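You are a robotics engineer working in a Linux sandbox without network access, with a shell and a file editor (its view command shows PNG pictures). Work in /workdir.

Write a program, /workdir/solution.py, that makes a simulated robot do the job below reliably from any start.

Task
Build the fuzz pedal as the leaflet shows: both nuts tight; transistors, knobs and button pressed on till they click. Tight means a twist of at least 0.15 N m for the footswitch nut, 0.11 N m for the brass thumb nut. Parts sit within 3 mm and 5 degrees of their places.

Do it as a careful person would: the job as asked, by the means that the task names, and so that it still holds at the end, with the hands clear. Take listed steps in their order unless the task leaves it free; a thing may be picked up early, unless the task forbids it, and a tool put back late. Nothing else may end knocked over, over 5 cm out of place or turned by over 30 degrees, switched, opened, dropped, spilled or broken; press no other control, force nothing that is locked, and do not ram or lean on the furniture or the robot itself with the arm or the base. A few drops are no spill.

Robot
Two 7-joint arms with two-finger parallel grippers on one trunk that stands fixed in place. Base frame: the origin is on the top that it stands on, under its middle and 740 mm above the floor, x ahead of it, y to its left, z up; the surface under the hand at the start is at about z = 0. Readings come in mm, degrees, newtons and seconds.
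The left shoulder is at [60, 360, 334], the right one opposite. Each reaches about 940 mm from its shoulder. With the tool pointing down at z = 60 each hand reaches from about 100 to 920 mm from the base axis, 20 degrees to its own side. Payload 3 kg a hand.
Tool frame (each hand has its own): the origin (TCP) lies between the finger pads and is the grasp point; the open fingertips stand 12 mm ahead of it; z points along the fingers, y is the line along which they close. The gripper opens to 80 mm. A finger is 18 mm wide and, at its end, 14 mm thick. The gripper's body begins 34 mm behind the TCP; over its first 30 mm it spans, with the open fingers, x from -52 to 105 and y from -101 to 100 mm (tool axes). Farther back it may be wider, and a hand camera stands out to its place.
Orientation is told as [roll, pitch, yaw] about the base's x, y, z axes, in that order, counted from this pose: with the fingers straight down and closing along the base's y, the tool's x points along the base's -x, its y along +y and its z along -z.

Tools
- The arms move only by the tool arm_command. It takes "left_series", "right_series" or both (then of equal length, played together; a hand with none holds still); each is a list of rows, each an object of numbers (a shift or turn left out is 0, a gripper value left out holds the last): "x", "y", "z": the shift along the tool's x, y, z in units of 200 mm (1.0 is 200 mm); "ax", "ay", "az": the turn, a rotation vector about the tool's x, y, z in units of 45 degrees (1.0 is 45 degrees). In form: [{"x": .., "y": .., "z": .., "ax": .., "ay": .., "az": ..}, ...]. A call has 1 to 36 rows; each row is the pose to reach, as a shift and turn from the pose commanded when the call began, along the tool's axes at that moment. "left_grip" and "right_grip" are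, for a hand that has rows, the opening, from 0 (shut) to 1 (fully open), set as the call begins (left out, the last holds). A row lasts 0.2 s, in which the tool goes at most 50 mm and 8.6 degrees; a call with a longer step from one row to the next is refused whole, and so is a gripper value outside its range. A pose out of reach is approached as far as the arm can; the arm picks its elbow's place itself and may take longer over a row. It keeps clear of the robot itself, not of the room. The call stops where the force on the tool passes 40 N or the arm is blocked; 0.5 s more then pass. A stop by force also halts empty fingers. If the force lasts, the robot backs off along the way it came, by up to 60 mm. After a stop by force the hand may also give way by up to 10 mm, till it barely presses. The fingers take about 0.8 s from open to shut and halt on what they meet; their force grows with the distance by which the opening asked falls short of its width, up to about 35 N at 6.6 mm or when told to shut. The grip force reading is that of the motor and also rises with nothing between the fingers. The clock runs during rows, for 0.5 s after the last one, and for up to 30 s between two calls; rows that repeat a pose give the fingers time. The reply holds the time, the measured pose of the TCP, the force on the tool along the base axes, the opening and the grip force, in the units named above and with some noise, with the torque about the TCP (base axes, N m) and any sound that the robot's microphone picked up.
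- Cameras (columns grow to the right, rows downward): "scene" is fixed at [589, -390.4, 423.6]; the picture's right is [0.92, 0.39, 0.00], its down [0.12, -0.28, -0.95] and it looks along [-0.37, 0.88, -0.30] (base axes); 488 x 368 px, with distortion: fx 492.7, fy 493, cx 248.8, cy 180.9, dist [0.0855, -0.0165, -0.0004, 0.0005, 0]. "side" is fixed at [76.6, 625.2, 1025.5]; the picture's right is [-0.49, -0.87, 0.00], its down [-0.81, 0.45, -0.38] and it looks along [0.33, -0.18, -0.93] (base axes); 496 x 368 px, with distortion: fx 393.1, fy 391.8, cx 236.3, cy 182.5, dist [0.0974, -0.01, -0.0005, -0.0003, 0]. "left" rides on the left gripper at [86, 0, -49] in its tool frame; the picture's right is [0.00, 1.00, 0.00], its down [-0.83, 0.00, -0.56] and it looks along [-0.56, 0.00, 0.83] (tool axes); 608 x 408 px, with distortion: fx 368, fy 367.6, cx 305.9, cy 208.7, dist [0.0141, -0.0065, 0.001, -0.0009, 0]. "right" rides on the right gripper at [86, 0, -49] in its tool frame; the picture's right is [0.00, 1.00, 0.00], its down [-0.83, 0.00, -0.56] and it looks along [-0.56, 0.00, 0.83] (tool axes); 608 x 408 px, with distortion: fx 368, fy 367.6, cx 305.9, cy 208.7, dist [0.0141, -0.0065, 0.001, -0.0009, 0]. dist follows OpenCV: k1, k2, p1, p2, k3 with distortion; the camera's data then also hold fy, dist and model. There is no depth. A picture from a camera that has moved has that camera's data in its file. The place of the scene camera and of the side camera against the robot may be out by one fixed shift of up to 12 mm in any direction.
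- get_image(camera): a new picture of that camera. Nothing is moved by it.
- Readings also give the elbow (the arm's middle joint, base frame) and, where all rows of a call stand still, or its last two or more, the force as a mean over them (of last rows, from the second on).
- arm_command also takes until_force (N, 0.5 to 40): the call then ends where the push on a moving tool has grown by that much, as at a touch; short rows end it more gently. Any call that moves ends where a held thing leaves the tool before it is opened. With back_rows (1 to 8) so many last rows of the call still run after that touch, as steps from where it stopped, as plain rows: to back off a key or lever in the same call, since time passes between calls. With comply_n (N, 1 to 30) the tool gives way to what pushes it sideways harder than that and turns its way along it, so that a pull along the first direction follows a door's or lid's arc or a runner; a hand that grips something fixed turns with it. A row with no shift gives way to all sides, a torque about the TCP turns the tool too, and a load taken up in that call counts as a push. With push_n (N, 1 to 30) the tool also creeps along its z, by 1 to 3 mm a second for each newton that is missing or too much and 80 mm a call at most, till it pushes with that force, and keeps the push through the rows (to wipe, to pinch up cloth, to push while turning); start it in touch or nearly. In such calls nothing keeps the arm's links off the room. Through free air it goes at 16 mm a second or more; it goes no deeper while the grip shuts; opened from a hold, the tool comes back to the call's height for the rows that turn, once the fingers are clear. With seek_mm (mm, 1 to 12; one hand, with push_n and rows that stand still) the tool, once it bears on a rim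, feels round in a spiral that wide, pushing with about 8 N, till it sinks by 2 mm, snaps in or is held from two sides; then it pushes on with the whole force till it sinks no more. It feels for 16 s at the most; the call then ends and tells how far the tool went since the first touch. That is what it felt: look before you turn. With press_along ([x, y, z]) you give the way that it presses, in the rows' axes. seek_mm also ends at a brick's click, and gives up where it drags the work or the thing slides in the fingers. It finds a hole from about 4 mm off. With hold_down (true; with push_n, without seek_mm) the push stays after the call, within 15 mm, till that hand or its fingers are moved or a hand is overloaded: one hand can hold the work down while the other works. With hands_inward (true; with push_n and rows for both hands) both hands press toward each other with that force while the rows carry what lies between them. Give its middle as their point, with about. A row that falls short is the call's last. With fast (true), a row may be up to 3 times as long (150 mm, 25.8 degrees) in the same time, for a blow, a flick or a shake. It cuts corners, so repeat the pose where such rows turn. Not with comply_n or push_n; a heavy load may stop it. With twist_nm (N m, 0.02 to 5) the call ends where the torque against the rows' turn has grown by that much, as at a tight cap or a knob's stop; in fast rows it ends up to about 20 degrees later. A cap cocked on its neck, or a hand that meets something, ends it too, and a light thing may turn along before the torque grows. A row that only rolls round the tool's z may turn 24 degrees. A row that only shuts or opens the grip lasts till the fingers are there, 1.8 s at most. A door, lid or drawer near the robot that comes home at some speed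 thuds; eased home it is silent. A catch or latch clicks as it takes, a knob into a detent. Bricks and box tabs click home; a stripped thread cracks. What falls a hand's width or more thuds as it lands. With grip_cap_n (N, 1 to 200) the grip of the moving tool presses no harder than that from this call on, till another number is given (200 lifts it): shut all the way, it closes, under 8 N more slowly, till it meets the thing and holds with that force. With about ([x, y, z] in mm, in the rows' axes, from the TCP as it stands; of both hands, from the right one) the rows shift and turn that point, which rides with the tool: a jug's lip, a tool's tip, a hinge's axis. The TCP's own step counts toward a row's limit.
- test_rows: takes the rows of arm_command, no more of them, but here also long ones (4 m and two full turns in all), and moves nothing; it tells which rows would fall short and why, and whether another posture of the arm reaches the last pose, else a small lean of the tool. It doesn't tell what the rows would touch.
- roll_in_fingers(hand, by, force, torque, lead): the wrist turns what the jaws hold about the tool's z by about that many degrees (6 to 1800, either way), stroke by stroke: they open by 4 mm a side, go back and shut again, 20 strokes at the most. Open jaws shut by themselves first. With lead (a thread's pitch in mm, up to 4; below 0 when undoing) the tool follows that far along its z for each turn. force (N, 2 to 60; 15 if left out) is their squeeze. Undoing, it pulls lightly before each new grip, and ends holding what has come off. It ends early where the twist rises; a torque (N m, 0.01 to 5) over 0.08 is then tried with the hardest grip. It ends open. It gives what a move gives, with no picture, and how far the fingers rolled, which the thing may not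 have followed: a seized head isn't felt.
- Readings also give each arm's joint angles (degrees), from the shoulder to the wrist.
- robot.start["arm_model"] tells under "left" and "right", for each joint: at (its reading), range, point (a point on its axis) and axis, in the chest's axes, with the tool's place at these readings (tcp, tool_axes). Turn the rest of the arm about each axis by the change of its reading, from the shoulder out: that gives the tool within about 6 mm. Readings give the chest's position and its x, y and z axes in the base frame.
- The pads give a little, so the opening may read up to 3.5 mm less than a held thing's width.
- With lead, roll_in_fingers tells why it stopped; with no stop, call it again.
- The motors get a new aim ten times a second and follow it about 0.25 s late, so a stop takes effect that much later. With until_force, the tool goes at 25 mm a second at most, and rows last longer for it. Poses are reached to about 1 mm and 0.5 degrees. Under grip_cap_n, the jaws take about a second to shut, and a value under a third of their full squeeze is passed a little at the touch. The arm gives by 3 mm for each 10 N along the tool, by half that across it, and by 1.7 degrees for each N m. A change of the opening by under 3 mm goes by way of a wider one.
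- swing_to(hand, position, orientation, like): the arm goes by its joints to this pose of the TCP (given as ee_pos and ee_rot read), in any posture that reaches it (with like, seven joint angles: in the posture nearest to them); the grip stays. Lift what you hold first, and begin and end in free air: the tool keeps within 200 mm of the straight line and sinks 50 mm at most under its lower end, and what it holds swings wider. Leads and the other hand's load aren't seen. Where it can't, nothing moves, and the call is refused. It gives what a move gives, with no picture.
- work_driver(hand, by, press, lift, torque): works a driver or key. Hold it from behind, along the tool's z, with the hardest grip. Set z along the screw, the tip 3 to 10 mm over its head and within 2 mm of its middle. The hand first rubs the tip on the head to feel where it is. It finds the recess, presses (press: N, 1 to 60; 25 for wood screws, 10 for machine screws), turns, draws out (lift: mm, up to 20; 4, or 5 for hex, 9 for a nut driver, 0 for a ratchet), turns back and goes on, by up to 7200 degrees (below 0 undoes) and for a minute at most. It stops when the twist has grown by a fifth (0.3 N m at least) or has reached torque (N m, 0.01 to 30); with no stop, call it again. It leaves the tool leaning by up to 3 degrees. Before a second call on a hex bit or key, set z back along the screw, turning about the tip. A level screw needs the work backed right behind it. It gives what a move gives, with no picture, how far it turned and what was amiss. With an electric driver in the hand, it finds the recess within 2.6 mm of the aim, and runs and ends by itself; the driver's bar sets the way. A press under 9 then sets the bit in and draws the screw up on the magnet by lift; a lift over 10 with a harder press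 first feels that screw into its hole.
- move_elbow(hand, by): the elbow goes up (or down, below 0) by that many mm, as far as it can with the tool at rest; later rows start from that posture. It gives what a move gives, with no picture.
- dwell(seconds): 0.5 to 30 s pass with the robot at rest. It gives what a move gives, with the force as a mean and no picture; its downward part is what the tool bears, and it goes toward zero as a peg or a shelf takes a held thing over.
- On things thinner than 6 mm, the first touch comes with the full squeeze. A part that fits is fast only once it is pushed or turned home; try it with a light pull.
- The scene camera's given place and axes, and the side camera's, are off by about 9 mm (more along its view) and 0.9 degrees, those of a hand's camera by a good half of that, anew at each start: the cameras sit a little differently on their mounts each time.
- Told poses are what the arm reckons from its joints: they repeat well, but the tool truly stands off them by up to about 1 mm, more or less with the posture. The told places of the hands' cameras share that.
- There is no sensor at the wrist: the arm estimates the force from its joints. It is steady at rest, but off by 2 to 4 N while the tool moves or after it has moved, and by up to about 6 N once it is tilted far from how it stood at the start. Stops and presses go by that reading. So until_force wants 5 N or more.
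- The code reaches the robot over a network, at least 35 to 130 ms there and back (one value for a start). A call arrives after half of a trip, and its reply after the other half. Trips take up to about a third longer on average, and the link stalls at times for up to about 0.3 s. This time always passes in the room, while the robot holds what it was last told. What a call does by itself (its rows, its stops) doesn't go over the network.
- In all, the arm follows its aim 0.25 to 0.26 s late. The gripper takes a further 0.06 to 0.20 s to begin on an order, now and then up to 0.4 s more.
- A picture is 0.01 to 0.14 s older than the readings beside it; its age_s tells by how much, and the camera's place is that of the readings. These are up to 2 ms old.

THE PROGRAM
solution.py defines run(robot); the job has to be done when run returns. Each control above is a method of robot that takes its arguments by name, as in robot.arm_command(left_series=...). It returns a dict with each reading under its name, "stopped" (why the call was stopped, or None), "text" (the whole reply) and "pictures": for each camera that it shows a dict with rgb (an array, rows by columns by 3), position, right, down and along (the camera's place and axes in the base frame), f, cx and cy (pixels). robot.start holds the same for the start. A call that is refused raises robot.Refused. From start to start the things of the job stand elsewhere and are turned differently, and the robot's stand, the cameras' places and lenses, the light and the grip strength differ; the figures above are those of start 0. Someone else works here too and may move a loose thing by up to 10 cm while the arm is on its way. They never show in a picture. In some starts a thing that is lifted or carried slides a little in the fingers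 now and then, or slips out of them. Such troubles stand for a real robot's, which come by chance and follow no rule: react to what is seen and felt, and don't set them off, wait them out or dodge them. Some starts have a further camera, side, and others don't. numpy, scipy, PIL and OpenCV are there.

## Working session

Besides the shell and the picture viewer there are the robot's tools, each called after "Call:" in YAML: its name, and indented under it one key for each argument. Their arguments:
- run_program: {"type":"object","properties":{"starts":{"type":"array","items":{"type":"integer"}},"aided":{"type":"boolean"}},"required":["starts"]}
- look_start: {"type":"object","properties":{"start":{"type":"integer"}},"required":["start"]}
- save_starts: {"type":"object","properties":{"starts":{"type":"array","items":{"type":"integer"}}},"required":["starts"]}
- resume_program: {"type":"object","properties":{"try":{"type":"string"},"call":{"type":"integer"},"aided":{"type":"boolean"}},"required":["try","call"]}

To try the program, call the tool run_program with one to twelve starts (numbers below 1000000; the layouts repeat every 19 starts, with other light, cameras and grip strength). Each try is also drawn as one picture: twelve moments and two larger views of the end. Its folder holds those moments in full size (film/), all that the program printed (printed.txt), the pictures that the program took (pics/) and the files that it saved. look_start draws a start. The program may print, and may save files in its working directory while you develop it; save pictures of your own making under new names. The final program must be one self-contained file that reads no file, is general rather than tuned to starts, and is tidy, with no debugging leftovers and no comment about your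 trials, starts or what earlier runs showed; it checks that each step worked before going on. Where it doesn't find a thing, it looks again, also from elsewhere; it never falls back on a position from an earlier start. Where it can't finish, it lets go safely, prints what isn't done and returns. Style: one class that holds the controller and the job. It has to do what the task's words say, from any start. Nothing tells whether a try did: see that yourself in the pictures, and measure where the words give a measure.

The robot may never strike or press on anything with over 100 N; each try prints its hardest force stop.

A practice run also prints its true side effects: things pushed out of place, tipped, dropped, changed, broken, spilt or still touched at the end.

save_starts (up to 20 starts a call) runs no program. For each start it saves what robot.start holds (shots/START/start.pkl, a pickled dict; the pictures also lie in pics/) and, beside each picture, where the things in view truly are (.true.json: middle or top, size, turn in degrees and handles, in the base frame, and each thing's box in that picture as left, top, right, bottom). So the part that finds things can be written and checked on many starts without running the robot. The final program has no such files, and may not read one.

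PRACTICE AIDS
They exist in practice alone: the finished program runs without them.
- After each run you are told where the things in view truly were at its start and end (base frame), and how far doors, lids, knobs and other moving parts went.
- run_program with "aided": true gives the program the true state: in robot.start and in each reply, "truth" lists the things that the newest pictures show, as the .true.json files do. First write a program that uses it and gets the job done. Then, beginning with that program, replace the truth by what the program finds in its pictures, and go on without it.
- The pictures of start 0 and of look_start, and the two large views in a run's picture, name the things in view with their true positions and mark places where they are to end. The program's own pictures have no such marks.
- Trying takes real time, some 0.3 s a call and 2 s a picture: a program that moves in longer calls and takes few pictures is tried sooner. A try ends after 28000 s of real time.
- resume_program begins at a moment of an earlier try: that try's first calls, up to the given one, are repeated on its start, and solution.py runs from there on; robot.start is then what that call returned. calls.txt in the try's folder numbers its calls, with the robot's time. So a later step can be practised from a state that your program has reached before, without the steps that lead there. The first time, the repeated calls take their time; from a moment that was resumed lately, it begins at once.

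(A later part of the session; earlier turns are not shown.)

```bash
cd /workdir; cat src/50_handle.py
```

```text
    # ---------------------------------------------------------------- handling

    def go(self, arm, poses):
        """Travel to the handiest of the tool poses; gives its number, or None."""
        for _, number, posture in self.options(arm, poses)[:3]:
            if self.travel(arm, posture):
                return number
        return None

    @staticmethod
    def aimed(arm, target, spot, yaw, lean):
        """The tool pose, so turned and leant, from which the target lies at a spot of the camera's frame."""
        pose = frame(yaw=yaw) @ DOWN @ frame(pitch=lean)
        return frame(*(target - carry(pose @ arm.camera, np.array(spot, float)))) @ pose

    def calibration_poses(self, arm, thing, wanted):
        middle = carry(thing.pose, np.array([0, 0, 25.0 if thing.kind in LARGE else 10.0]))
        return [self.aimed(arm, middle, spot, yaw + turn, lean) for yaw, lean, spot in wanted for turn in (-25, 0, 25)]

    def calibrate(self, arm):
        """Find how the camera sits on the hand, from views of one part from several sides."""
        def merit(thing):
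            reachable = {number // 3 for _, number, _ in self.options(arm, self.calibration_poses(arm, thing, CALIBRATION_VIEWS))}
            return (len(reachable) + 2 * (thing.kind == 'cover') + 2 * (thing.kind in LARGE)) * (len(reachable) >= 4)

        merits = [(merit(thing), thing) for thing in self.known() if thing.kind in SYMMETRY]
        for _, thing in sorted((each for each in merits if each[0]), key=lambda each: -each[0]):
            known, views, guides, wanted = thing.pose, [], [], list(CALIBRATION_VIEWS)
            while wanted:
                number = self.go(arm, self.calibration_poses(arm, thing, wanted))
                if number is None:
                    break
                wanted.pop(number // 3)
                view = self.look(arm)
                self.search(view, thing, 28, (-4, 0, 4))
                share, count = self.fit([thing], [view], (8, 8, 8, 0.7, 0.7, 3), reaches=(10, 6, 4, 2.5, 1.5))
                if share > 0.65 and count > 80:
                    views.append(view)
                    guides.append(inverse(view.tool @ arm.camera) @ thing.pose)
                thing.pose = known
            if len(views) >= 4:
                camera = arm.camera
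                self.fit([thing], views, (20, 20, 1, 0, 0, 5), (5, 5, 5, 1, 1, 1), (80, 20, 6), guides)
                share, _ = self.fit([thing], views, (2, 2, 1, 0, 0, 1), (2, 2, 2, 0.5, 0.5, 0.5))
                self.trace('calibrated', arm.name, thing.kind, len(views), share, offset(camera, arm.camera))
                if share > 0.65:
                    self.put(thing, frame(*thing.pose[:2, 3], known[2, 3], heading(thing.pose)))
                    arm.calibrated = True
                    return
                arm.camera, thing.pose = camera, known

    def locate(self, thing, views, radius=0.0):
        """Measure a thing in close views, searching within the radius; a setback if it is not there."""
        if thing.seat is not None:
            thing.pose = frame(z=thing.seat[2, 3] - thing.pose[2, 3]) @ thing.pose
        known = thing.pose
        if radius:
            self.search(views[-1], thing, radius, self.search_turns(thing))
        share, count = self.fit([thing], views, self.sliding(thing, 3, 0.5, 3), reaches=(5, 3, 2, 1.5, 1.5))
        self.trace('locate', thing.kind, share, count, offset(known, thing.pose))
        if share < 0.45 or count < 20:
            self.lose(thing)
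            raise RuntimeError(f'the {thing.kind} is not where it was')
        self.put(thing, thing.pose)

    @staticmethod
    def sliding(thing, across, up, turn):
        """The spread, along and about its own axes, of a thing that can only slide and turn on the table."""
        vertical = np.abs(thing.pose[2, :3])
        return np.r_[across + (up - across) * vertical, turn * vertical]

    def vantage(self, arm, posture, thing):
        """Of the postures beside this one, the one from which the thing shows best, with no load hanging over it."""
        tool, view = self.links(arm, posture)[0, 7], self.blank(arm)
        shifts = np.array([(-back, aside, 0) for back in (0, 35, 70, 105, -60) for aside in (0, -55, 55, -110, 110)])
        poses = np.array([frame(*carry(frame(yaw=heading(tool)), shift)) @ tool for shift in shifts])
        postures, reached = self.follow(arm, np.tile(posture, (len(poses), 1)), poses)
        merits = reached * (self.arm_gap(arm, postures) > 15) * (1 - length(shifts * (1, 1.5, 0) + (35, 0, 0)) / 400)
        for number in np.flatnonzero(merits):
            view.tool = poses[number]
            over = arm.load and (np.abs((inverse(thing.pose) @ view.tool)[:2, 3]) < np.add(SHAPES[thing.kind][0][3:5], 12)).all()
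            merits[number] *= len(self.outline(view, thing, step=3)[0]) * (0.6 if over else 1)
        return postures[merits.argmax()] if merits.any() else posture

    def look_at(self, arm, thing):
        """Take a picture of a thing under the hand."""
        self.move(arm, self.links(arm, self.vantage(arm, arm.q, thing))[0, 7])
        return self.look(arm)

    def blank(self, arm):
        return self.make_view(arm, self.robot.start['pictures'][arm.name])

    @staticmethod
    def grips(kind, fetching=False):
        """The ways to hold a part: the tool's pose in its frame, the width between the pads, and a cost."""
        found = []
        for number, (x, y, tips, width, turns) in enumerate(HOLDS[kind] + SPARE_HOLDS.get(kind, []) * fetching):
            for lean, ahead in LEANS[:None if fetching else 1]:
                tool = frame(ahead * np.sign(lean)) @ DOWN @ frame(pitch=lean)
                height = max(tips - carry(tool, np.array([(9, 0, 12), (-9, 0, 12)]))[:, 2].min(),
                             2.5 - carry(tool, HAND_CORNERS)[:, 2].min())
                found += [SimpleNamespace(pose=frame(x, y, height, turn) @ tool, width=width, righted=None,
                                          cost=(abs(lean) + abs(x)) / 20 + ahead + 0.3 * number) for turn in turns]
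        return found

    def tumbling_grips(self, kind):
        """The ways to hold a part that lies on its side, each with the grip that it counts as when it is stood up."""
        rest, width, found = on_side(kind), HOLDS[kind][0][3], []
        for leans in TUMBLES:
            tools = np.array([DOWN @ frame(pitch=lean) for lean in leans])
            heights = np.maximum(1.2 - carry(tools, self.hand_corners(0))[..., 2].min(1), (rest[2, 3], 2 - rest[0, 3]))
            ahead, along = np.linalg.solve(tools[:, 2, [0, 2]], heights - (rest[2, 3], 3 - rest[0, 3]))
            take, put = tools @ frame(ahead, 0, along)
            righted = SimpleNamespace(pose=frame(z=3 - rest[0, 3]) @ put, width=width, cost=0)
            found.append(SimpleNamespace(pose=inverse(rest) @ frame(z=rest[2, 3], yaw=180 * (leans[0] < 0)) @ take,
                                         width=width, righted=righted, cost=0))
        return found

    def holds(self, kind, places, grips, play, things):
        """The ways, clear of the things, to hold a part at one of the places with one of the grips."""
        places = np.array([place @ frame(yaw=turn) for place in places
                           for turn in (SYMMETRY.get(kind, ANY_TURN) if upright(place) else (0,))])
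        found = []
        for grip in grips:
            tools = places @ grip.pose
            gaps = np.min([self.hand_gap(above(tools, rise), grip.width + play, things)
                           for rise in ((0, 10, 25) if tools[:, 2, 2].max() > -0.99 else (0,))], 0)
            found += [SimpleNamespace(grip=grip, place=place, tool=tool, cost=grip.cost + 6 / (gap + 1))
                      for place, tool, gap in zip(places, tools, gaps) if gap > 0.7]
        return found

    def stances(self, arm, holds, start=None, margin=5.0):
        """The holds that the arm can take, each with the posture over it, cheapest first."""
        found = [SimpleNamespace(**{**vars(holds[i]), 'cost': holds[i].cost + cost, 'arm': arm, 'posture': posture})
                 for cost, i, posture in self.options(arm, [hold.tool for hold in holds], HOVER, margin, start)]
        return sorted(found, key=lambda stance: stance.cost)

    def takes(self, thing, things, fetching=True):
        """The stances in which either arm can take the thing from among the things, cheapest first."""
        grips = self.grips(thing.kind, fetching) if upright(thing.pose) else self.tumbling_grips(thing.kind) * fetching
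        holds = self.holds(thing.kind, [thing.pose], grips, 10, things)
        found = [take for arm in self.arms for take in self.stances(arm, holds, margin=5 if fetching else 12)]
        for take in found:
            take.cost += 1.5 * self.idle(take.arm) + 3 * (not take.arm.calibrated)
        return sorted(found, key=lambda take: take.cost)

    def plan(self, thing, places, fetching=False):
        """The cheapest way to take the thing and to put it at one of the places with the same grip."""
        best, tried = None, set()
        for take in self.takes(thing, self.known(thing), fetching) if places else ():
            if (take.arm.name, id(take.grip)) in tried or best and best.cost < take.cost + take.grip.cost + 1:
                continue
            tried.add((take.arm.name, id(take.grip)))
            holds = self.holds(thing.kind, places, [take.grip.righted or take.grip], 5, self.known(thing))
            for put in self.stances(take.arm, holds, take.posture)[:1]:
                if not best or take.cost + put.cost < best.cost:
                    best = SimpleNamespace(cost=take.cost + put.cost, thing=thing, take=take, put=put)
        return best

    def reach(self, arm, posture):
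        if not self.travel(arm, posture):
            raise RuntimeError('the arm found no way')

    def check_grip(self, arm, view):
        """A setback if the held part has slid or turned in the fingers, so that it is put down and taken afresh."""
        thing, known = arm.load, view.tool @ arm.load.grip
        thing.pose = known
        before = self.fit([thing], [view], (0.3, 0.3, 0.3, 0, 0, 0), reaches=(2, 1.5))[0]
        slides = np.array([(x, 0, z) for x in np.arange(-3, 3.1, 0.5) for z in np.arange(-1, 10, 0.5)])
        shifts, pinch, fits = slides @ view.tool[:3, :3].T, np.abs(thing.grip[1, :3]), []
        for turn, tilt in [(turn, tilt) for turn in (0, -3, 3)[:1 + 2 * (thing.kind == 'board')]
                           for tilt in (0, -4, 4)[:1 + 2 * (thing.kind in SYMMETRY)]]:
            pose = view.tool @ frame(yaw=turn, pitch=tilt) @ thing.grip
            merits = self.match(view, thing, pose, shifts, 0) - length(slides * (0.03, 0, 0.01))
            thing.pose = frame(*shifts[merits.argmax()]) @ pose
            share, count = self.fit([thing], [view], np.r_[0.6 - 0.4 * pinch, 3 * pinch + (0, 0, 2 * (thing.kind == 'board'))])
            fits.append(((share - 0.01 * abs(tilt)) * (count > 20), thing.pose))
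        share, thing.pose = max(fits, key=lambda each: each[0])
        points = self.cloud(thing.kind, 8)
        moved = length(carry(thing.pose, points) - carry(known, points)).max()
        self.trace('grip', thing.kind, before, share, moved, offset(known, thing.pose))
        if share > max(before + 0.15, 0.4) and moved > 2.2 and self.whim < 3:
            raise RuntimeError(f'the {thing.kind} has slid in the fingers')

    def pick(self, plan):
        """Look at the thing from close by, take it and lift it."""
        thing, arm, grip, width = plan.thing, plan.take.arm, plan.take.grip.pose, plan.take.grip.width
        self.trace('pick', thing.kind, arm.name, plan.cost, offset(np.eye(4), grip))
        if not arm.calibrated:
            self.calibrate(arm)
        self.put(thing, plan.take.place)
        self.reach(arm, self.vantage(arm, plan.take.posture, thing))
        views = [self.look(arm)]
        self.locate(thing, views, 12)
        if self.hand_gap([thing.pose @ grip], width + 10, self.known(thing))[0] < 0.2:
            raise RuntimeError(f'there is no room for this grip on the {thing.kind}')
        clear = carry(thing.pose, self.cloud(thing.kind))[:, 2].max() + 20 - (thing.pose @ grip)[2, 3]
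        self.move(arm, above(thing.pose @ grip, HOVER), above(thing.pose @ grip, clear), opening=width + 10)
        self.locate(thing, views + [self.look(arm)])
        self.move(arm, above(thing.pose @ grip, clear - 2), thing.pose @ grip, until_force=10)
        if length(offset(thing.pose @ grip, arm.pose)[:3]) > 2.5:
            arm.refused.append(plan.take.posture)
            raise RuntimeError(f'the fingers met something on the way to the {thing.kind}')
        self.move(arm, opening=0)
        self.trace('gripped', offset(thing.pose @ grip, arm.pose), arm.gap, arm.force)
        if not width - 3.5 < arm.gap < width + 1.5:
            self.move(arm, opening=width + 10)
            self.lose(thing)
            raise RuntimeError(f'the fingers did not close on the {thing.kind}')
        thing.grip, thing.width, thing.origin, arm.load = inverse(arm.pose) @ thing.pose, arm.gap, thing.pose, thing
        spread = self.sliding(thing, 0.1, 1, 2) + np.r_[1.5 * np.abs(thing.grip[1, :3]), 0, 0, 0]
        share, count = self.fit([thing], [self.look(arm)], spread)
        self.trace('in hand', share, count, offset(thing.origin, thing.pose))
        thing.grip = inverse(arm.pose) @ thing.pose
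        if plan.take.grip.righted:
            thing.grip, thing.origin = inverse(plan.take.grip.righted.pose), plan.put.place
        self.move(arm, above(arm.aim, HOVER))

    def placings(self, arm, places):
        """The stances in which the arm can put its load at one of the places."""
        grip = SimpleNamespace(pose=inverse(arm.load.grip), width=arm.gap, cost=0)
        return self.stances(arm, self.holds(arm.load.kind, places, [grip], 5, self.known()), arm.q)

    def release(self, arm):
        thing, arm.load = arm.load, None
        self.put(thing, arm.pose @ thing.grip)
        self.move(arm, opening=arm.gap + 5)
        self.move(arm, above(arm.aim, HOVER))

    def set_down(self, arm, places):
        """Put the load on the table, at the handiest of the places where nothing is in its way."""
        thing, tried = arm.load, []
        for stance in self.placings(arm, list(places)):
            if len(tried) == 3 or any(length(stance.place[:3, 3] - old) < 10 for old in tried):
                continue
            tried.append(stance.place[:3, 3])
            if not self.travel(arm, stance.posture):
                continue
            home = stance.tool
            self.move(arm, above(home, HOVER), above(home, 14))
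            self.move(arm, frame(z=4) @ home, frame(z=-5) @ home, until_force=7)
            if arm.pose[2, 3] - home[2, 3] < 7:
                self.release(arm)
                return self.put(thing, stance.place)
            self.move(arm, above(home, HOVER))
        raise RuntimeError(f'the {thing.kind} could not be put down')

    def free_places(self, thing, near, apart=0.0, yaw=0.0, things=None):
        """Handy places with room for the thing and the fingers; first those so far from a point, and so turned."""
        floor = np.ones((500, 500), np.uint8)
        for other in things or self.known(thing) + self.reserved:
            cells = carry(other.pose, self.cloud(other.kind, 8))[:, :2] / 3 + 150
            cv2.fillConvexPoly(floor, cv2.convexHull(cells.astype(np.int32)), 0)
        floor = 3 * cv2.distanceTransform(floor, cv2.DIST_L2, 5)
        spots = np.array([(x, y) for x in range(170, 470, 15) for y in np.arange(self.wall - 640, self.wall - 110, 15)])
        turns = range(-180, 180, 30) if len(SYMMETRY.get(thing.kind, ())) == 1 else (0,)
        places = np.tile([frame(yaw=yaw + turn) for turn in turns], (len(spots), 1, 1))
        places[:, :2, 3] = np.repeat(spots, len(turns), 0)
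        a, b = SHAPES[thing.kind][0][3:5]
        sole = [(x, y, 90) for x in np.linspace(-a, a, int(a / 6) + 2) for y in np.linspace(-b, b, int(b / 6) + 2)]
        columns, rows, _ = np.moveaxis(carry(places, np.array(sole)) / 3 + 150, -1, 0).astype(int)
        room = floor[rows, columns].min(1)
        cramped = (130 - self.room_gap(carry(places, np.array([(-a, 0, 90), (a, 0, 90)]))).min(1)).clip(0)
        merit = np.minimum(room, 40) - 0.5 * cramped - 0.1 * np.abs(length(places[:, :2, 3] - near[:2]) - apart)
        merit = np.where(room > 14, merit - 0.05 * np.abs(np.tile(turns, len(spots))), -np.inf)
        ends = carry(places, np.array([(a, 0, 0)]))[:, 0]
        while np.isfinite(merit.max()):
            yield places[merit.argmax()]
            merit[length(ends - ends[merit.argmax()]) < 50] = -np.inf

    def loose(self):
        return [thing for thing in self.known() if thing.kind in HOLDS and thing.seat is None]

    def apart(self, one, other):
        """How far apart two things are, seen from above."""
        one, other = (carry(thing.pose, self.cloud(thing.kind, 8))[:, :2] for thing in (one, other))
        return length(one[:, None] - other).min()

    def blockers(self, thing, spared):
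        """The loose neighbours that keep the hand from the thing."""
        loose = [other for other in self.loose() if not among(other, spared)]
        staying = [other for other in self.known(thing) if not among(other, loose)]
        if not self.takes(thing, staying):
            return []
        for other in sorted(loose, key=lambda other: -self.apart(thing, other)):
            if self.takes(thing, staying + [other]):
                staying.append(other)
        return [other for other in loose if not among(other, staying)]

    def relocate(self, thing, find_places, spared=()):
        """Move a loose thing to one of the first places found, after what is in the hand's way; False if there is no way to."""
        spared = [*spared, thing]
        for _ in range(4):
            if self.takes(thing, self.known(thing)):
                places = iter(find_places())
                while some := list(islice(places, 3)):
                    if plan := self.plan(thing, some, True):
                        self.pick(plan)
                        self.set_down(plan.take.arm, [plan.put.place])
                        return True
                return False
            if not any(self.relocate(other, lambda: self.free_places(other, thing.pose[:3, 3], 280), spared)
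                       for other in self.blockers(thing, spared)):
                break
        return False

    def roll_room(self, arm, posture, pose):
        """How far the tool can roll back and forth at a pose near a posture, in degrees."""
        room = []
        for way in (-10, 10):
            turned, now = 0, posture
            while True:
                now, reached = self.follow(arm, now, pose @ frame(yaw=turned + way))
                if not reached[0] or abs(now[0, 6]) > 2.6 or self.arm_gap(arm, now)[0] < 12 or abs(turned) == 140:
                    break
                turned += way
            room.append(turned)
        return room
```

```bash
cd /workdir; cat dev/dev0.py dev/e21.py dev/screw.sh dev/ed.py dev/full.py dev/mk.sh; tail -c 5000 runs/044_start102/trace.txt
```

```text
import pickle,time
np.set_printoptions(suppress=True, precision=2, linewidth=200)
KIND={'pedal base':'base','pedal battery':'battery','fuzz circuit board':'board','spacer':'spacer','footswitch':'footswitch','pedal cover':'cover','transistor':'transistor','pedal knob':'knob','footswitch nut':'footswitch nut','brass thumb nut':'thumb nut','footswitch button':'button'}
def fmt(w):
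    if isinstance(w,(float,np.floating)): return f'{w:.2f}'
    if isinstance(w,SimpleNamespace): return getattr(w,'name',getattr(w,'kind','?'))
    return str(w)
class Dev(PedalBuilder):
    n=0; calls=0; now=0; reply={}
    def trace(self,*words):
        if words[0]=='swing':
            arm,end,there=words[1:]
            if there and np.abs(arm.q-end).max()<0.06: return
            words=('swing ended elsewhere',arm.name,np.degrees(end).round(),np.degrees(arm.q).round())
        with open('trace.txt','a') as f: print(f'[{self.now:.0f}s #{self.calls} p{self.n-1}]',*map(fmt,words),file=f)
    def log(self,*words):
        self.trace('LOG',*words)
    def call(self,control,**a):
        r=super().call(control,**a); self.calls+=1; self.now=r.get('t',0); self.reply=r
        if r['stopped'] and not ('changed by as much' in r['stopped'] or 'twist_nm' in a) or 'leant' in r['text'] or 'heard' in r['text'].lower() or 'click' in r['text'].lower() or 'thud' in r['text'].lower() or 'push_n' in a or control not in('arm_command','swing_to','dwell'):
            self.trace('  >',control,{k:v for k,v in a.items() if 'series' not in k},r['stopped'] and ('TOUCH' if 'changed by as much' in r['stopped'] else r['stopped']),'|',' / '.join(l for l in r['text'].split('\n') if not l.startswith(('left_','right_','chest','t:','stopped in','left joints','right joints'))))
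        return r
    def look(self,arm):
        r=self.robot.get_image(camera=arm.name); pic=r['pictures'][arm.name]; self.calls+=1; self.truth=r.get('truth')
        for t in self.truth or []:
            if arm.load and KIND.get(t['name'])==arm.load.kind and length(t['centre']-arm.pose[:3,3])<45:
                mid=carry(arm.pose@arm.load.grip,np.array([0,0,t['size'][2]/2-.3])); d=(t['centre']-mid)@arm.pose[:3,:3]
                self.trace('    true in hand',d.round(1),'tilt',t['tilt'],'yaw',round((t['yaw']+90-heading(arm.pose@arm.load.grip)+180)%360-180))
        d=dict(pic=pic,arm=arm.name,pose=arm.pose,gap=arm.gap,camera=arm.camera,truth=self.truth,things=[dict(vars(t)) for t in self.things],load=[t is arm.load for t in self.things])
        pickle.dump(d,open(f'shot_{self.n:03d}.pkl','wb')); self.n+=1
        return self.make_view(arm,pic)
    def save(self,name):
        pickle.dump(dict(things=self.things,wall=self.wall,leaflet=self.leaflet,arms=[(a.camera,a.calibrated,a.load,a.aim) for a in self.arms]),open(f'state_{name}.pkl','wb')); self.trace('saved',name)
    def restore(self,f):
        d=pickle.load(open(f,'rb')); self.things=d['things']; self.wall=d['wall']; self.leaflet=d['leaflet']
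        for a,s in zip(self.arms,d['arms']): a.camera,a.calibrated,a.load,a.aim=s
    def tell(self,kind):
        for t in self.reply.get('truth') or self.truth or []:
            if KIND.get(t['name'])==kind: print('    truth',kind,t['centre'],t['yaw']+90,t['tilt'],t['foot_top_z'])
    def from_shot(self,f):
        d=pickle.load(open(f,'rb')); self.things=[SimpleNamespace(**t) for t in d['things']]
        arm=self.arms[d['arm']=='right']; arm.camera=d['camera']; arm.calibrated=True
        for t,l in zip(self.things,d['load']):
            if l: arm.load=t
    def do_step(self,step):
        super().do_step(step); thing=[t for t in self.things if t.kind==step.kind and t.seat is not None and length((self.host(step).pose@step.seat-t.pose)[:3,3])<5][0]
        for t in self.truth or []:
            if step.way=='lay' and KIND.get(t['name'])==thing.kind and length(t['centre'][:2]-thing.pose[:2,3])<12: self.trace('    true seat',thing.kind,(t['centre'][:2]-thing.pose[:2,3]).round(1),'foot',t['foot_top_z'][0],'want',thing.pose[2,3],'tilt',t['tilt'])
        self.save(f'{self.calls}')
    def turned_along(self,*a):
        r=super().turned_along(*a); T={t['name']:t['yaw'] for t in self.truth or []}
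        self.trace('    along',r,'true',T.get('pedal cover'),T.get('brass thumb nut' if self.todo[0].kind=='thumb nut' else 'footswitch nut')); return r
def resumed(robot,run,shot=None,state=None):
    d=f'/workdir/runs/{run}/'; st=pickle.load(open(d+'start.pkl','rb')); now=robot.start
    class R:
        Refused=robot.Refused; start={**st,**{k:v for k,v in now.items() if k.startswith(('left_','right_'))}}
        def __getattr__(s,n): return getattr(robot,n)
    pics=st['pictures']; b0=type('R0',(),{'start':st,'Refused':robot.Refused}); cams=[a.camera for a in Dev(b0).arms]
    b=Dev(R())
    for a,c in zip(b.arms,cams): a.camera=c
    if state: b.restore(d+f'state_{state}.pkl')
    if shot is not None: b.from_shot(d+f'shot_{shot:03d}.pkl')
    b.todo=STEPS[sum(t.seat is not None for t in b.things)-1:]
    for a in b.arms: a.aim=a.pose
    return b
def brief(r): return ' / '.join(l for l in r['text'].split('\n') if not l.startswith(('left_','right_','chest','t:','left joints','right joints')))
def rows_to(arm,pose,n=1): return {arm.name+'_series':[dict(zip(('x','y','z','ax','ay','az'),(offset(arm.aim,pose)*(i+1)/n/np.repeat([200,45],3)).tolist())) for i in range(n)]}
def go_on(b,last=99):
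    while b.todo and len(STEPS)-len(b.todo)<=last:
        b.trace('==== STEP',b.todo[0].kind)
        for a in b.arms: a.refused.clear()
        tr=b.persist(b.do_step,b.todo[0])
        if tr: print('FAILED',tr); break
        b.todo.pop(0)
    print('setbacks',open('trace.txt').read().count('SETBACK'))
def run(robot):
    go_on(resumed(robot,'040_start102',state=253))
cd /workdir; for d in runs/$1*; do echo "== $d"; sed -n '/STEP thumb/,/STEP knob/p' $d/trace.txt | grep -E "stroke|STEP|thread|play|tightened|along|SETBACK" | sed -E 's/^\[[^]]*\] //' | tr -s ' ' | awk '/^stroke/{printf "%d%s ", $3,($4=="True"?"!":""); next}/along/{printf "(%s/%s) ",$4+0,$5+0; next}{printf "| %s ", $0}' | sed 's/| ====/\n/g' | cut -c1-${2:-1200}; echo; done
def sub(f,a,b,n=1):
    f={'H':'00_head','I':'10_init','A':'20_arm','S':'30_see','F':'40_find','G':'50_handle','J':'60_job'}.get(f,f); f=f if '/' in f else f'/workdir/src/{f}.py'
    s=open(f).read(); assert s.count(a)>=1,(f,a); open(f,'w').write(s.replace(a,b) if n==0 else s.replace(a,b,n))
def between(f,a,b,new):
    f={'H':'00_head','I':'10_init','A':'20_arm','S':'30_see','F':'40_find','G':'50_handle','J':'60_job'}.get(f,f); f=f if '/' in f else f'/workdir/src/{f}.py'
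    s=open(f).read(); i=s.index(a); j=s.index(b,i) if b else len(s); open(f,'w').write(s[:i]+new+s[j:])

def run(robot):
    pickle.dump(robot.start,open('start.pkl','wb'))
    b=Dev(robot); t0=time.time()
    try: b.build()
    finally: print('setbacks',open('trace.txt').read().count('SETBACK'),'real',round(time.time()-t0))
#!/bin/bash
cd /workdir; cat src/*.py dev/dev0.py "$@" > solution.py; python3 -m py_compile solution.py && wc -l solution.py
#1115 p227] locate cover 0.80 95 [-0.19  0.15  0.21  0.    0.    0.04]
[1902s #1115 p227]     along -0.04 true -84.00 -48.00
[1905s #1116 p227] stroke 20 20.21 False -2.12 15.10
[1907s #1119 p228] locate cover 0.80 73 [ 0.16 -0.12 -0.03  0.    0.    0.2 ]
[1907s #1119 p228]     along -0.20 true -84.00 -48.00
[1910s #1120 p228] stroke 20 19.71 False -1.62 14.90
[1913s #1123 p229] locate cover 0.82 92 [ 0.07  0.03  0.12  0.    0.   -0.21]
[1913s #1123 p229]     along 0.21 true -84.00 -47.00
[1917s #1124 p229] stroke 20 19.71 False -1.42 15.40
[1919s #1127 p230] locate cover 0.86 91 [ 0.09 -0.16  0.09  0.   -0.    0.07]
[1919s #1127 p230]     along -0.07 true -84.00 -47.00
[1922s #1128 p230] stroke 20 20.01 False -2.12 15.10
[1925s #1131 p231] locate cover 0.82 72 [-0.51  0.17  0.01 -0.   -0.    0.15]
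[1925s #1131 p231]     along -0.15 true -84.00 -47.00
[1928s #1132 p231] stroke 20 19.91 False -1.92 15.10
[1930s #1135 p232] locate cover 0.87 86 [ 0.2  -0.34  0.18  0.    0.   -0.03]
[1930s #1135 p232]     along 0.03 true -84.00 -47.00
[1934s #1136 p232] stroke 20 19.91 False -2.72 15.40
[1936s #1139 p233] locate cover 0.86 81 [-0.14  0.27  0.05  0.    0.    0.12]
[1936s #1139 p233]     along -0.12 true -84.00 -47.00
[1939s #1140 p233] stroke 20 20.21 False -2.52 15.10
[1942s #1143 p234] locate cover 0.83 71 [-0.08  0.07 -0.02 -0.    0.   -0.04]
[1942s #1143 p234]     along 0.04 true -84.00 -47.00
[1945s #1144 p234] stroke 20 19.81 False -2.82 15.10
[1947s #1147 p235] locate cover 0.86 87 [ 0.11 -0.59  0.11  0.    0.   -0.14]
[1947s #1147 p235]     along 0.14 true -84.00 -47.00
[1950s #1148 p235] stroke 20 20.11 False -2.82 15.40
[1953s #1151 p236] locate cover 0.87 84 [ 0.32  0.12  0.2   0.   -0.    0.04]
[1953s #1151 p236]     along -0.04 true -84.00 -47.00
[1956s #1152 p236] stroke 20 20.21 False -2.42 15.10
[1959s #1155 p237] locate cover 0.78 71 [ 0.03  0.06  0.02 -0.   -0.   -0.3 ]
[1959s #1155 p237]     along 0.30 true -84.00 -47.00
[1962s #1156 p237] stroke 20 19.81 False -2.82 15.10
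[1965s #1159 p238] locate cover 0.83 81 [0.33 0.01 0.03 0.   0.   0.27]
[1965s #1159 p238]     along -0.27 true -84.00 -47.00
[1968s #1160 p238] stroke 20 19.81 False -2.42 15.40
[1970s #1163 p239] locate cover 0.90 89 [-0.51 -0.12  0.06  0.    0.   -0.06]
[1970s #1163 p239]     along 0.06 true -84.00 -46.00
[1973s #1164 p239] stroke 20 20.01 False -3.02 15.10
[1976s #1167 p240] locate cover 0.77 68 [-0.17  0.22 -0.03  0.   -0.    0.12]
[1976s #1167 p240]     along -0.12 true -84.00 -46.00
[1979s #1168 p240] stroke 20 19.81 False -3.22 14.90
[1981s #1171 p241] locate cover 0.82 86 [ 0.28 -0.17  0.2   0.    0.   -0.22]
[1981s #1171 p241]     along 0.22 true -84.00 -48.00
[1985s #1172 p241] stroke 20 20.21 False -3.12 15.40
[1987s #1175 p242] locate cover 0.82 89 [-0.07  0.05  0.22  0.   -0.    0.08]
[1987s #1175 p242]     along -0.08 true -84.00 -47.00
[1990s #1176 p242] stroke 20 20.01 False -3.62 15.10
[1993s #1179 p243] locate cover 0.85 72 [-0.33 -0.28  0.06 -0.    0.   -0.17]
[1993s #1179 p243]     along 0.17 true -84.00 -47.00
[1996s #1180 p243] stroke 20 19.81 False -3.02 15.10
[1998s #1183 p244] locate cover 0.86 84 [ 0.08 -0.32  0.25  0.    0.    0.14]
[1998s #1183 p244]     along -0.14 true -84.00 -47.00
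[2002s #1184 p244] stroke 20 19.81 False -3.32 15.40
[2005s #1187 p245] locate cover 0.82 80 [ 0.39  0.74  0.16  0.    0.   -0.35]
[2005s #1187 p245]     along 0.35 true -84.00 -50.00
[2009s #1188 p245] stroke 20 19.81 False -3.42 15.10
[2012s #1191 p246] locate cover 0.81 72 [-0.44 -0.46  0.05 -0.   -0.   -0.21]
[2012s #1191 p246]     along 0.21 true -85.00 -50.00
[2015s #1192 p246] stroke 20 19.71 False -3.32 15.10
[2017s #1195 p247] locate cover 0.82 87 [ 0.19  0.04  0.05  0.    0.   -0.14]
[2017s #1195 p247]     along 0.14 true -85.00 -50.00
[2020s #1196 p247] stroke 20 19.71 False -3.42 15.40
[2023s #1199 p248] locate cover 0.83 87 [ 0.18  0.34 -0.01  0.    0.   -0.42]
[2023s #1199 p248]     along 0.42 true -85.00 -53.00
[2027s #1200 p248] stroke 20 19.71 False -3.42 15.40
[2030s #1203 p249] locate cover 0.75 74 [-0.04  0.01 -0.07  0.    0.   -0.53]
[2030s #1203 p249]     along 0.53 true -85.00 -54.00
[2030s #1203 p249] tightened 33 2.68 0
[2038s #1210 p249] play 1.10 [ 7.68 -3.42]
[2038s #1210 p249] SETBACK the thumb nut is not all the way down
[2039s #1211 p249] pick thumb nut right 5.08 [  0.    0.   14.5   0.  180.    0. ]
[2043s #1213 p250] locate thumb nut 0.87 73 [ 0.25 -3.27  0.05  0.   -0.    0.  ]
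[2044s #1215 p251] locate thumb nut 0.70 187 [-0.08  0.25  0.44  0.    0.    0.  ]
[2047s #1217 p251] gripped [-0.04 -0.24  0.02  0.2   0.1  -0.19] 15.40 [-2.3 -0.4 -0.1]
[2047s #1218 p251]     true in hand [-0.2 -0.4  0.5] tilt 0 yaw 59
[2047s #1218 p252] in hand 0.77 52 [ 0.   -0.23  0.39 -0.    0.   -0.  ]
[2050s #1221 p252]     true in hand [0.4 0.5 4.3] tilt 28 yaw 36
[2050s #1221 p253] locate cover 0.07 185 [-0.07 10.59 -0.01 -0.    0.    6.05]
[2050s #1221 p253] SETBACK the cover is not where it was
```

```bash
cd /workdir; grep -nE "SETBACK|pick|play|tightened|STEP|>" runs/044_start102/trace.txt | cut -c1-220 | head -60; cat runs/044_start102/printed.txt | tail; bash dev/screw.sh 044 3000
```

```text
1:[0s #0 p-1] ==== STEP thumb nut
2:[0s #0 p-1] pick thumb nut right 2.60 [  0.    0.   14.5   0.  180.    0. ]
31:[468s #67 p4] play 1.60 [ 8.05 -3.55]
35:[491s #83 p4] play 0.80 [ 7.35 -3.45]
128:[653s #204 p35] tightened 29 0.20 0
129:[662s #211 p35] play 0.80 [ 7.25 -3.55]
130:[662s #211 p35] SETBACK the thumb nut is not all the way down
135:[683s #227 p37] play 1.00 [ 7.66 -3.34]
235:[864s #358 p70]   > arm_command {'left_grip': 0.275} stopped in row 1 (left hand): the force on the tool passed its limit at 40 N (the readings are from after the stop); the commanded pose is now the measured one | s
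236:[864s #358 p70] SETBACK the hand was stopped on its way
240:[881s #372 p72] play 0.90 [ 7.14 -3.76]
339:[1064s #501 p105] tightened 31 0.51 0
340:[1073s #508 p105] play 1.00 [ 7.34 -3.66]
341:[1073s #508 p105] SETBACK the thumb nut is not all the way down
345:[1090s #522 p107] play 1.20 [ 7.64 -3.56]
348:[1108s #535 p107] play 1.10 [ 7.84 -3.26]
350:[1122s #545 p107] play 1.20 [ 7.84 -3.36]
353:[1139s #558 p107] play 0.80 [ 7.64 -3.16]
446:[1302s #679 p138] tightened 29 0.23 0
447:[1311s #686 p138] play 1.10 [ 7.74 -3.36]
448:[1311s #686 p138] SETBACK the thumb nut is not all the way down
452:[1331s #702 p140] play 1.00 [ 7.38 -3.62]
557:[1524s #839 p175] tightened 33 1.24 0
558:[1532s #846 p175] play 1.10 [ 7.28 -3.82]
559:[1532s #846 p175] SETBACK the thumb nut is not all the way down
564:[1555s #864 p177] play 0.90 [ 7.62 -3.28]
663:[1735s #993 p210] tightened 31 0.71 0
664:[1744s #1000 p210] play 1.00 [ 7.82 -3.18]
665:[1744s #1000 p210] SETBACK the thumb nut is not all the way down
669:[1761s #1014 p212] play 1.20 [ 7.56 -3.64]
672:[1779s #1027 p212] play 1.30 [ 7.56 -3.74]
675:[1797s #1040 p212] play 1.10 [ 7.56 -3.54]
677:[1811s #1050 p212] play 1.10 [ 7.56 -3.54]
678:[1811s #1050 p212] SETBACK the thumb nut does not run down its thread
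683:[1834s #1066 p214] play 1.00 [ 7.68 -3.32]
788:[2030s #1203 p249] tightened 33 2.68 0
789:[2038s #1210 p249] play 1.10 [ 7.68 -3.42]
790:[2038s #1210 p249] SETBACK the thumb nut is not all the way down
791:[2039s #1211 p249] pick thumb nut right 5.08 [  0.    0.   14.5   0.  180.    0. ]
799:[2050s #1221 p253] SETBACK the cover is not where it was
FAILED the cover is not where it was
setbacks 9
== runs/044_start102

 STEP thumb nut | on thread [-0.41 0.02 -6.25 -0. 0.2 0.2 ] [-1.8 -1.8 3.7] 129 130 130 130 130 130 130 130 130 130 130 130 130 130 86 | play 1.60 [ 8.05 -3.55] 130 130 63 | play 0.80 [ 7.35 -3.45] (-76/3) 19 (-76/3) 20 (-76/3) 20 (-76/3) 20 (-76/2) 20 (-76/2) 19 (-76/2) 20 (-76/1) 20 (-76/1) 19 (-76/1) 20 (-76/0) 20 (-76/0) 19 (-76/0) 19 (-76/0) 20 (-76/-1) 19 (-76/-1) 20 (-76/-1) 20 (-76/-1) 19 (-76/-2) 19 (-76/-2) 20 (-76/-2) 19 (-76/-2) 19 (-76/-3) 20 (-76/-3) 19 (-76/-3) 19 (-76/-3) 20 (-76/-4) 19 (-76/-4) 19 (-76/-4) 19 (-76/-5) 20 (-76/-5) | tightened 29 0.20 0 | play 0.80 [ 7.25 -3.55] | SETBACK the thumb nut is not all the way down | play 1.00 [ 7.66 -3.34] (-76/-5) 19 (-76/-6) 20 (-76/-6) 19 (-76/-6) 19 (-76/-6) 19 (-76/-7) 19 (-76/-7) 19 (-76/-7) 19 (-76/-7) 19 (-76/-7) 19 (-76/-7) 19 (-76/-8) 19 (-76/-8) 19 (-76/-8) 19 (-76/-8) 19 (-76/-8) 19 (-76/-8) 19 (-76/-8) 19 (-76/-8) 19 (-76/-9) 19 (-76/-9) 20 (-76/-9) 19 (-76/-9) 19 (-76/-9) 19 (-76/-9) 19 (-76/-9) 20 (-76/-10) 19 (-76/-10) 19 (-76/-10) 19 (-76/-10) 19 (-77/-24) 19 (-78/-36) 19 (-78/-37) 19 | SETBACK the hand was stopped on its way | play 0.90 [ 7.14 -3.76] (-78/-38) 19 (-78/-38) 19 (-78/-38) 19 (-78/-38) 19 (-78/-38) 19 (-78/-38) 19 (-78/-38) 19 (-78/-38) 19 (-78/-38) 19 (-78/-38) 19 (-78/-38) 19 (-78/-38) 19 (-78/-38) 19 (-78/-38) 19 (-78/-38) 19 (-78/-38) 19 (-78/-38) 19 (-78/-38)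 19 (-78/-38) 19 (-79/-38) 19 (-78/-38) 19 (-78/-38) 19 (-79/-38) 19 (-79/-38) 19 (-79/-38) 19 (-79/-38) 19 (-78/-38) 19 (-78/-38) 19 (-79/-38) 19 (-79/-38) 19 (-79/-38) 19 (-79/-38) 19 (-79/-38) | tightened 31 0.51 0 | play 1.00 [ 7.34 -3.66] | SETBACK the thumb nut is not all the way down | play 1.20 [ 7.64 -3.56] 129 50 | play 1.10 [ 7.84 -3.26] 129 | play 1.20 [ 7.84 -3.36] 130 50 | play 0.80 [ 7.64 -3.16] (-80/-38) 20 (-80/-39) 20 (-80/-39) 19 (-80/-39) 19 (-80/-39) 19 (-80/-39) 19 (-80/-39) 19 (-80/-39) 19 (-80/-39) 20 (-80/-39) 20 (-80/-39) 20 (-80/-39) 19 (-80/-39) 20 (-80/-39) 20 (-80/-39) 19 (-80/-39) 19 (-80/-39) 20 (-80/-39) 19 (-80/-39) 19 (-80/-39) 19 (-80/-39) 20 (-80/-39) 20 (-80/-39) 20 (-80/-39) 20 (-80/-39) 19 (-80/-39) 20 (-80/-39) 19 (-80/-39) 20 (-80/-39) 20 (-80/-39) 19 (-80/-39) | tightened 29 0.23 0 | play 1.10 [ 7.74 -3.36] | SETBACK the thumb nut is not all the way down | play 1.00 [ 7.38 -3.62] (-80/-39) 19 (-80/-39) 19 (-80/-39) 20 (-80/-39) 20 (-80/-39) 20 (-80/-39) 20 (-80/-39) 20 (-80/-39) 19 (-80/-39) 20 (-80/-39) 20 (-80/-39) 19 (-80/-39) 19 (-80/-39) 19 (-80/-39) 19 (-80/-39) 19 (-80/-39) 19 (-80/-39) 19 (-80/-39) 20 (-80/-39) 19 (-80/-39) 20 (-80/-39) 20 (-80/-39) 20 (-80/-39) 19 (-80/-38) 19 (-80/-38) 20 (-80/-38) 19 (-80/-38) 19 (-80/-38) 19 (-80/-39) 19 (-80/-38) 19 (-80/-38) 19 (-80/-38) 19 (-81/-42) 19 (-81/-45) 20 (-81/-45) | tightened 33 1.24 0 | play 1.10 [ 7.28 -3.82] | SETBACK the thumb nut is not all the way down | play 0.90 [ 7.62 -3.28] (-81/-45) 19 (-81/-45) 20 (-81/-45) 19 (-81/-45) 20 (-81/-45) 20 (-81/-45) 19 (-81/-45) 19 (-81/-45) 20 (-81/-45) 
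```

```bash
cd /workdir; cat src/30_see.py
```

```text
    # ---------------------------------------------------------------- seeing

    def look(self, arm):
        picture = self.robot.get_image(camera=arm.name)['pictures'][arm.name]
        return self.make_view(arm, picture)

    @staticmethod
    def make_view(arm, picture):
        rgb = cv2.GaussianBlur(np.asarray(picture['rgb'], np.float32), (0, 0), 0.6)
        fingers = [box(0, side * (arm.gap / 2 + 8), 20, 17, -40, 13) for side in BOTH]
        screens = [(fingers, np.eye(4))] + ([(SHAPES[arm.load.kind], arm.load.grip)] if arm.load else [])
        return SimpleNamespace(
            arm=arm, tool=arm.pose, rgb=rgb, screens=screens, load=arm.load, lines=None, tints=None,
            focal=np.array([picture['f'], picture.get('fy', picture['f'])]),
            centre=np.array([picture['cx'], picture['cy']]), bend=picture.get('dist', np.zeros(5)))

    @staticmethod
    def project(view, points, into=None):
        local = carry(inverse(view.tool @ view.arm.camera) if into is None else into, points)
        depth = np.maximum(local[..., 2], 1)
        x, y = local[..., 0] / depth, local[..., 1] / depth
        square = np.minimum(x * x + y * y, 2)
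        k1, k2, p1, p2 = view.bend[:4]
        scale = 1 + square * (k1 + k2 * square) + 2 * (p2 * x + p1 * y)
        return np.stack([(x * scale + p2 * square) * view.focal[0] + view.centre[0],
                         (y * scale + p1 * square) * view.focal[1] + view.centre[1]], -1)

    @staticmethod
    def framed(view, pixels, border=5):
        height, width = np.array(view.rgb.shape[:2]) - 1
        return (np.abs(pixels[..., 0] - width / 2) < width / 2 - border) & (np.abs(pixels[..., 1] - height / 2) < height / 2 - border)

    @staticmethod
    def sample(view, pixels, image=None):
        grid = pixels.reshape(len(pixels), -1, 2).astype(np.float32)
        values = cv2.remap(view.rgb if image is None else image, grid, None, cv2.INTER_LINEAR)
        return values.reshape(*pixels.shape[:-1], -1)

    @staticmethod
    def stroke(start, end, step):
        """Points along a straight edge, each with its direction."""
        span = np.subtract(end, start)
        size = length(span)
        count = int(np.ceil(size / step / (1 + size / 80)))
        return np.r_[start, span / max(size, 1e-6)] + np.r_[span, 0, 0, 0] * ((np.arange(count) + 0.5) / max(count, 1))[:, None]

    def edges(self, solids, step):
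        """Points on the edges of the solids, each with its direction."""
        key, found = (*solids, step), []
        if key not in self.known_edges:
            for form, x, y, a, b, low, high in solids:
                if form == 'box':
                    ring = [(x - a, y - b), (x + a, y - b), (x + a, y + b), (x - a, y + b)]
                    for corner, before in zip(ring, ring[-1:] + ring):
                        found.append(self.stroke((*corner, low), (*corner, high), step))
                        found += [self.stroke((*corner, z), (*before, z), step) for z in {low, high}]
                else:
                    turn = np.linspace(0, 2 * np.pi, max(12, int(2 * np.pi * a / step)), endpoint=False)
                    c, s = np.cos(turn), np.sin(turn)
                    found += [np.c_[x + r * c, y + r * s, z + 0 * c, -s, c, 0 * c] for z, r in {(low, a), (high, b)}]
            self.known_edges[key] = np.vstack(found)
        return self.known_edges[key]

    def flanks(self, solids, eye, step):
        """Points on the sides of the cylinders as they are seen from the eye, each with its direction."""
        found = [np.zeros((0, 6))]
        for _, x, y, a, b, low, high in (each for each in solids if each[0] == 'cylinder'):
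            toward = np.arctan2(eye[1] - y, eye[0] - x)
            aside = np.arccos(a / max(a, np.hypot(eye[0] - x, eye[1] - y)))
            for angle in (toward - aside, toward + aside):
                c, s = np.cos(angle), np.sin(angle)
                found.append(self.stroke((x + a * c, y + a * s, low), (x + b * c, y + b * s, high), step))
        return np.vstack(found)

    @staticmethod
    def hidden(points, eye, solids, grow=-0.1):
        """Which points have one of the solids between them and the eye."""
        rays = eye - points
        rays[np.abs(rays) < 1e-9] = 1e-9
        covered = np.zeros(len(points), bool)
        for form, x, y, a, b, low, high in solids:
            if low == high:
                continue
            if form == 'cylinder':
                a = b = min(a, b)
            one = (np.array([x - a - grow, y - b - grow, low - 0.01]) - points) / rays
            two = (np.array([x + a + grow, y + b + grow, high + grow]) - points) / rays
            enter, leave = np.minimum(one, two), np.maximum(one, two)
            if form == 'cylinder':
                off = points[:, :2] - (x, y)
                square, mixed = (rays[:, :2] ** 2).sum(1), (off * rays[:, :2]).sum(1)
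                root = np.sqrt(np.maximum(mixed ** 2 - square * ((off ** 2).sum(1) - (a + grow) ** 2), 0))
                enter[:, :2], leave[:, :2] = ((-mixed - root) / square)[:, None], ((root - mixed) / square)[:, None]
            covered |= np.maximum(enter.max(1), 0) < np.minimum(leave.min(1), 1)
        return covered

    @staticmethod
    def round_off(points, directions, eye, radius=2.0):
        """The battery's edge points moved onto the outline of its rounded edges, and which ones lie on it."""
        half = np.abs(points).max(0) / (1, 1, 2)
        points = points - (0, 0, half[2])
        core = points.clip(radius - half, half - radius)
        normals = np.cross(directions, eye - core - (0, 0, half[2]))
        normals *= np.sign((normals * (points - core)).sum(1, keepdims=True)) / length(normals)[:, None]
        seen = (normals * (points - core) >= 0).all(1) & ((points == core).sum(1) == 1)
        return core + radius * normals + (0, 0, half[2]), seen

    def in_sight(self, view, points, thing=None):
        """Which points are in the picture and not behind the fingers, their load or a known thing."""
        eye = (view.tool @ view.arm.camera)[:3, 3]
        seen = self.framed(view, self.project(view, points))
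        screens = [(solids, view.tool @ pose) for solids, pose in view.screens[:1 if thing and thing is view.load else 2]]
        screens += [(SHAPES[other.kind], other.pose) for other in self.known(thing)
                    if len(points) and length(other.pose[:3, 3] - points).min() < 160]
        for solids, pose in screens:
            into = inverse(pose)
            seen &= ~self.hidden(carry(into, points), carry(into, eye), solids, 0.3)
        return seen

    def outline(self, view, thing, pose=None, step=1.2):
        """The thing's edge points that show in the picture: in its own frame, as pixels, and their normals."""
        pose = thing.pose if pose is None else pose
        eye = (inverse(pose) @ view.tool @ view.arm.camera)[:3, 3]
        points, directions = np.hsplit(np.vstack([self.edges(SHAPES[thing.kind], step), self.flanks(SHAPES[thing.kind], eye, step)]), 2)
        if thing.kind == 'battery':
            points, seen = self.round_off(points, directions, eye)
        else:
            seen = ~self.hidden(points, eye, SHAPES[thing.kind])
        seen &= self.in_sight(view, carry(pose, points), thing)
        pixels = self.project(view, carry(pose, points[seen]))
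        along = self.project(view, carry(pose, points[seen] + 0.05 * directions[seen])) - pixels
        return points[seen], pixels, along[:, ::-1] * (-1, 1) / (length(along)[:, None] + 1e-9)

    def nearest_edges(self, view, pixels, normals, reach):
        """How far along its normal each pixel is from an edge in the picture, and how clear that edge is."""
        steps = np.arange(-reach - 1, reach + 1.01, 0.5)
        colours = self.sample(view, pixels[:, None] + steps[:, None] * normals[:, None])
        slope = length(colours[:, 2:] - colours[:, :-2])
        contrast = slope / (colours[:, 1:-1].mean(2) + 25)
        peaks = (slope[:, 1:-1] >= slope[:, :-2]) & (slope[:, 1:-1] > slope[:, 2:])
        merit = peaks * np.minimum(contrast[:, 1:-1], 0.3) * np.exp(-1.5 * (steps[2:-2] / reach) ** 2)
        rows, best = np.arange(len(pixels)), merit.argmax(1) + 1
        before, peak, after = slope[rows, best - 1], slope[rows, best], slope[rows, best + 1]
        misses = steps[best + 1] + 0.25 * (before - after) / np.minimum(before - 2 * peak + after, -1e-6)
        return misses, np.clip((contrast[rows, best] - 0.03) / 0.1, 0, 1) * peaks.any(1)

    def fit(self, things, views, spread, camera_spread=FIXED, reaches=(4, 2.5, 1.5, 1.5), guides=None):
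        """Shift the things, and the camera on its mount, till their edges lie on those of the pictures.

        The spreads say how far each may be off along and about its axes. Gives the share of edge
        points that were found, and their number.
        """
        arm = views[0].arm
        stiffness = 2 / (np.r_[np.tile(spread, len(things)), camera_spread] + 1e-4) ** 2
        total = np.zeros(len(stiffness))
        for reach in reaches:
            blocks = []
            for number, thing in enumerate(things):
                for view, guide in zip(views, guides or views):
                    points, pixels, normals = self.outline(view, thing)
                    if len(points) < 4:
                        continue
                    into = inverse(view.tool @ arm.camera) @ thing.pose
                    local = carry(into, points)
                    pull = np.c_[normals, -(normals * local[:, :2]).sum(1) / local[:, 2]] * view.focal[0] / local[:, 2:]
                    rates = np.zeros((len(points), len(total)))
                    own = pull @ into[:3, :3]
                    rates[:, 6 * number:6 * number + 6] = np.c_[own, np.radians(np.cross(points, own))]
                    rates[:, -6:] = -np.c_[pull, np.radians(np.cross(local, pull))]
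                    misses, clear = self.nearest_edges(view, pixels, normals, reach)
                    if guides:
                        misses, clear = ((self.project(view, points, guide) - pixels) * normals).sum(1), clear * 0 + 1
                    blocks.append((rates, misses, clear))
            if not blocks:
                return 0.0, 0
            rates, misses, clear = map(np.concatenate, zip(*blocks))
            change = np.zeros(len(total))
            for _ in range(8):
                weighted = rates.T * (clear / (1 + ((misses - rates @ change) / (reach / 3.5)) ** 2) ** 2)
                change = np.linalg.solve(weighted @ rates + np.diag(stiffness), weighted @ misses - stiffness * total)
            total += change
            for thing, own in zip(things, change.reshape(-1, 6)):
                thing.pose = thing.pose @ nudge(own)
            arm.camera = arm.camera @ nudge(change[-6:])
        return np.mean(np.minimum(2 * clear, 1) * (np.abs(misses - rates @ change) < 0.9)), len(misses)

    @staticmethod
    def line_maps(view):
        """For two tolerances and eight directions, how clearly (0 to 255) an edge with that normal is near each pixel."""
        if view.lines is None:
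            level = cv2.blur(view.rgb.mean(2), (3, 3)) + 25
            across, down = (cv2.Sobel(view.rgb, -1, *order, scale=1 / 8) / level[..., None] for order in ((1, 0), (0, 1)))
            maps = []
            for angle in np.arange(8) * np.pi / 8:
                c, s = float(np.cos(angle)), float(np.sin(angle))
                normal, along = (np.sqrt(cv2.transform(slope * slope, np.ones((1, 3))))
                                 for slope in (across * c + down * s, down * c - across * s))
                merit = np.clip((normal - 1.3 * along - 0.015) * 2550, 0, 255).astype(np.uint8)
                maps.append([cv2.GaussianBlur(cv2.dilate(merit, np.ones((size, size))), (0, 0), 0.5 * size) for size in (3, 6)])
            view.lines = np.swapaxes(maps, 0, 1)
        return view.lines

    def match(self, view, thing, pose, shifts, tolerance):
        """How well the thing's edges fit the picture at each shift from the pose."""
        points, _, normals = self.outline(view, thing, pose, 2.5)
        if len(points) < 8:
            return np.zeros(len(shifts))
        keep = slice(None, None, len(points) // 120 + 1)
        pixels = self.project(view, carry(pose, points[keep]) + shifts[:, None])
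        turn = np.round(np.arctan2(normals[keep, 1], normals[keep, 0]) * 8 / np.pi).astype(int) % 8
        inside = self.framed(view, pixels, 1)
        columns, rows = np.moveaxis(np.round(pixels).astype(int) * inside[..., None], -1, 0)
        return (self.line_maps(view)[tolerance][turn, rows, columns] * inside).mean(1) / 255

    def search(self, view, thing, radius, turns=(0,)):
        """Put the thing where it fits the picture best, within the radius and among the turns."""
        pixel = length((view.tool @ view.arm.camera - thing.pose)[:3, 3]) / view.focal[0]
        tolerance = int(radius > 25 * pixel)
        steps = np.arange(0, radius, (2 * tolerance + 1.5) * pixel)
        steps = np.r_[-steps[:0:-1], steps]
        shifts = np.stack(np.meshgrid(steps, steps, 0), -1).reshape(-1, 3)
        shifts = shifts[length(shifts) <= radius]
        poses = [frame(*thing.pose[:3, 3], turn) @ frame(*-thing.pose[:3, 3]) @ thing.pose for turn in turns]
        scores = np.array([self.match(view, thing, pose, shifts, tolerance) for pose in poses])
        turn, shift = np.unravel_index(scores.argmax(), scores.shape)
        thing.pose = frame(*shifts[shift]) @ poses[turn]
        return scores.max()
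```

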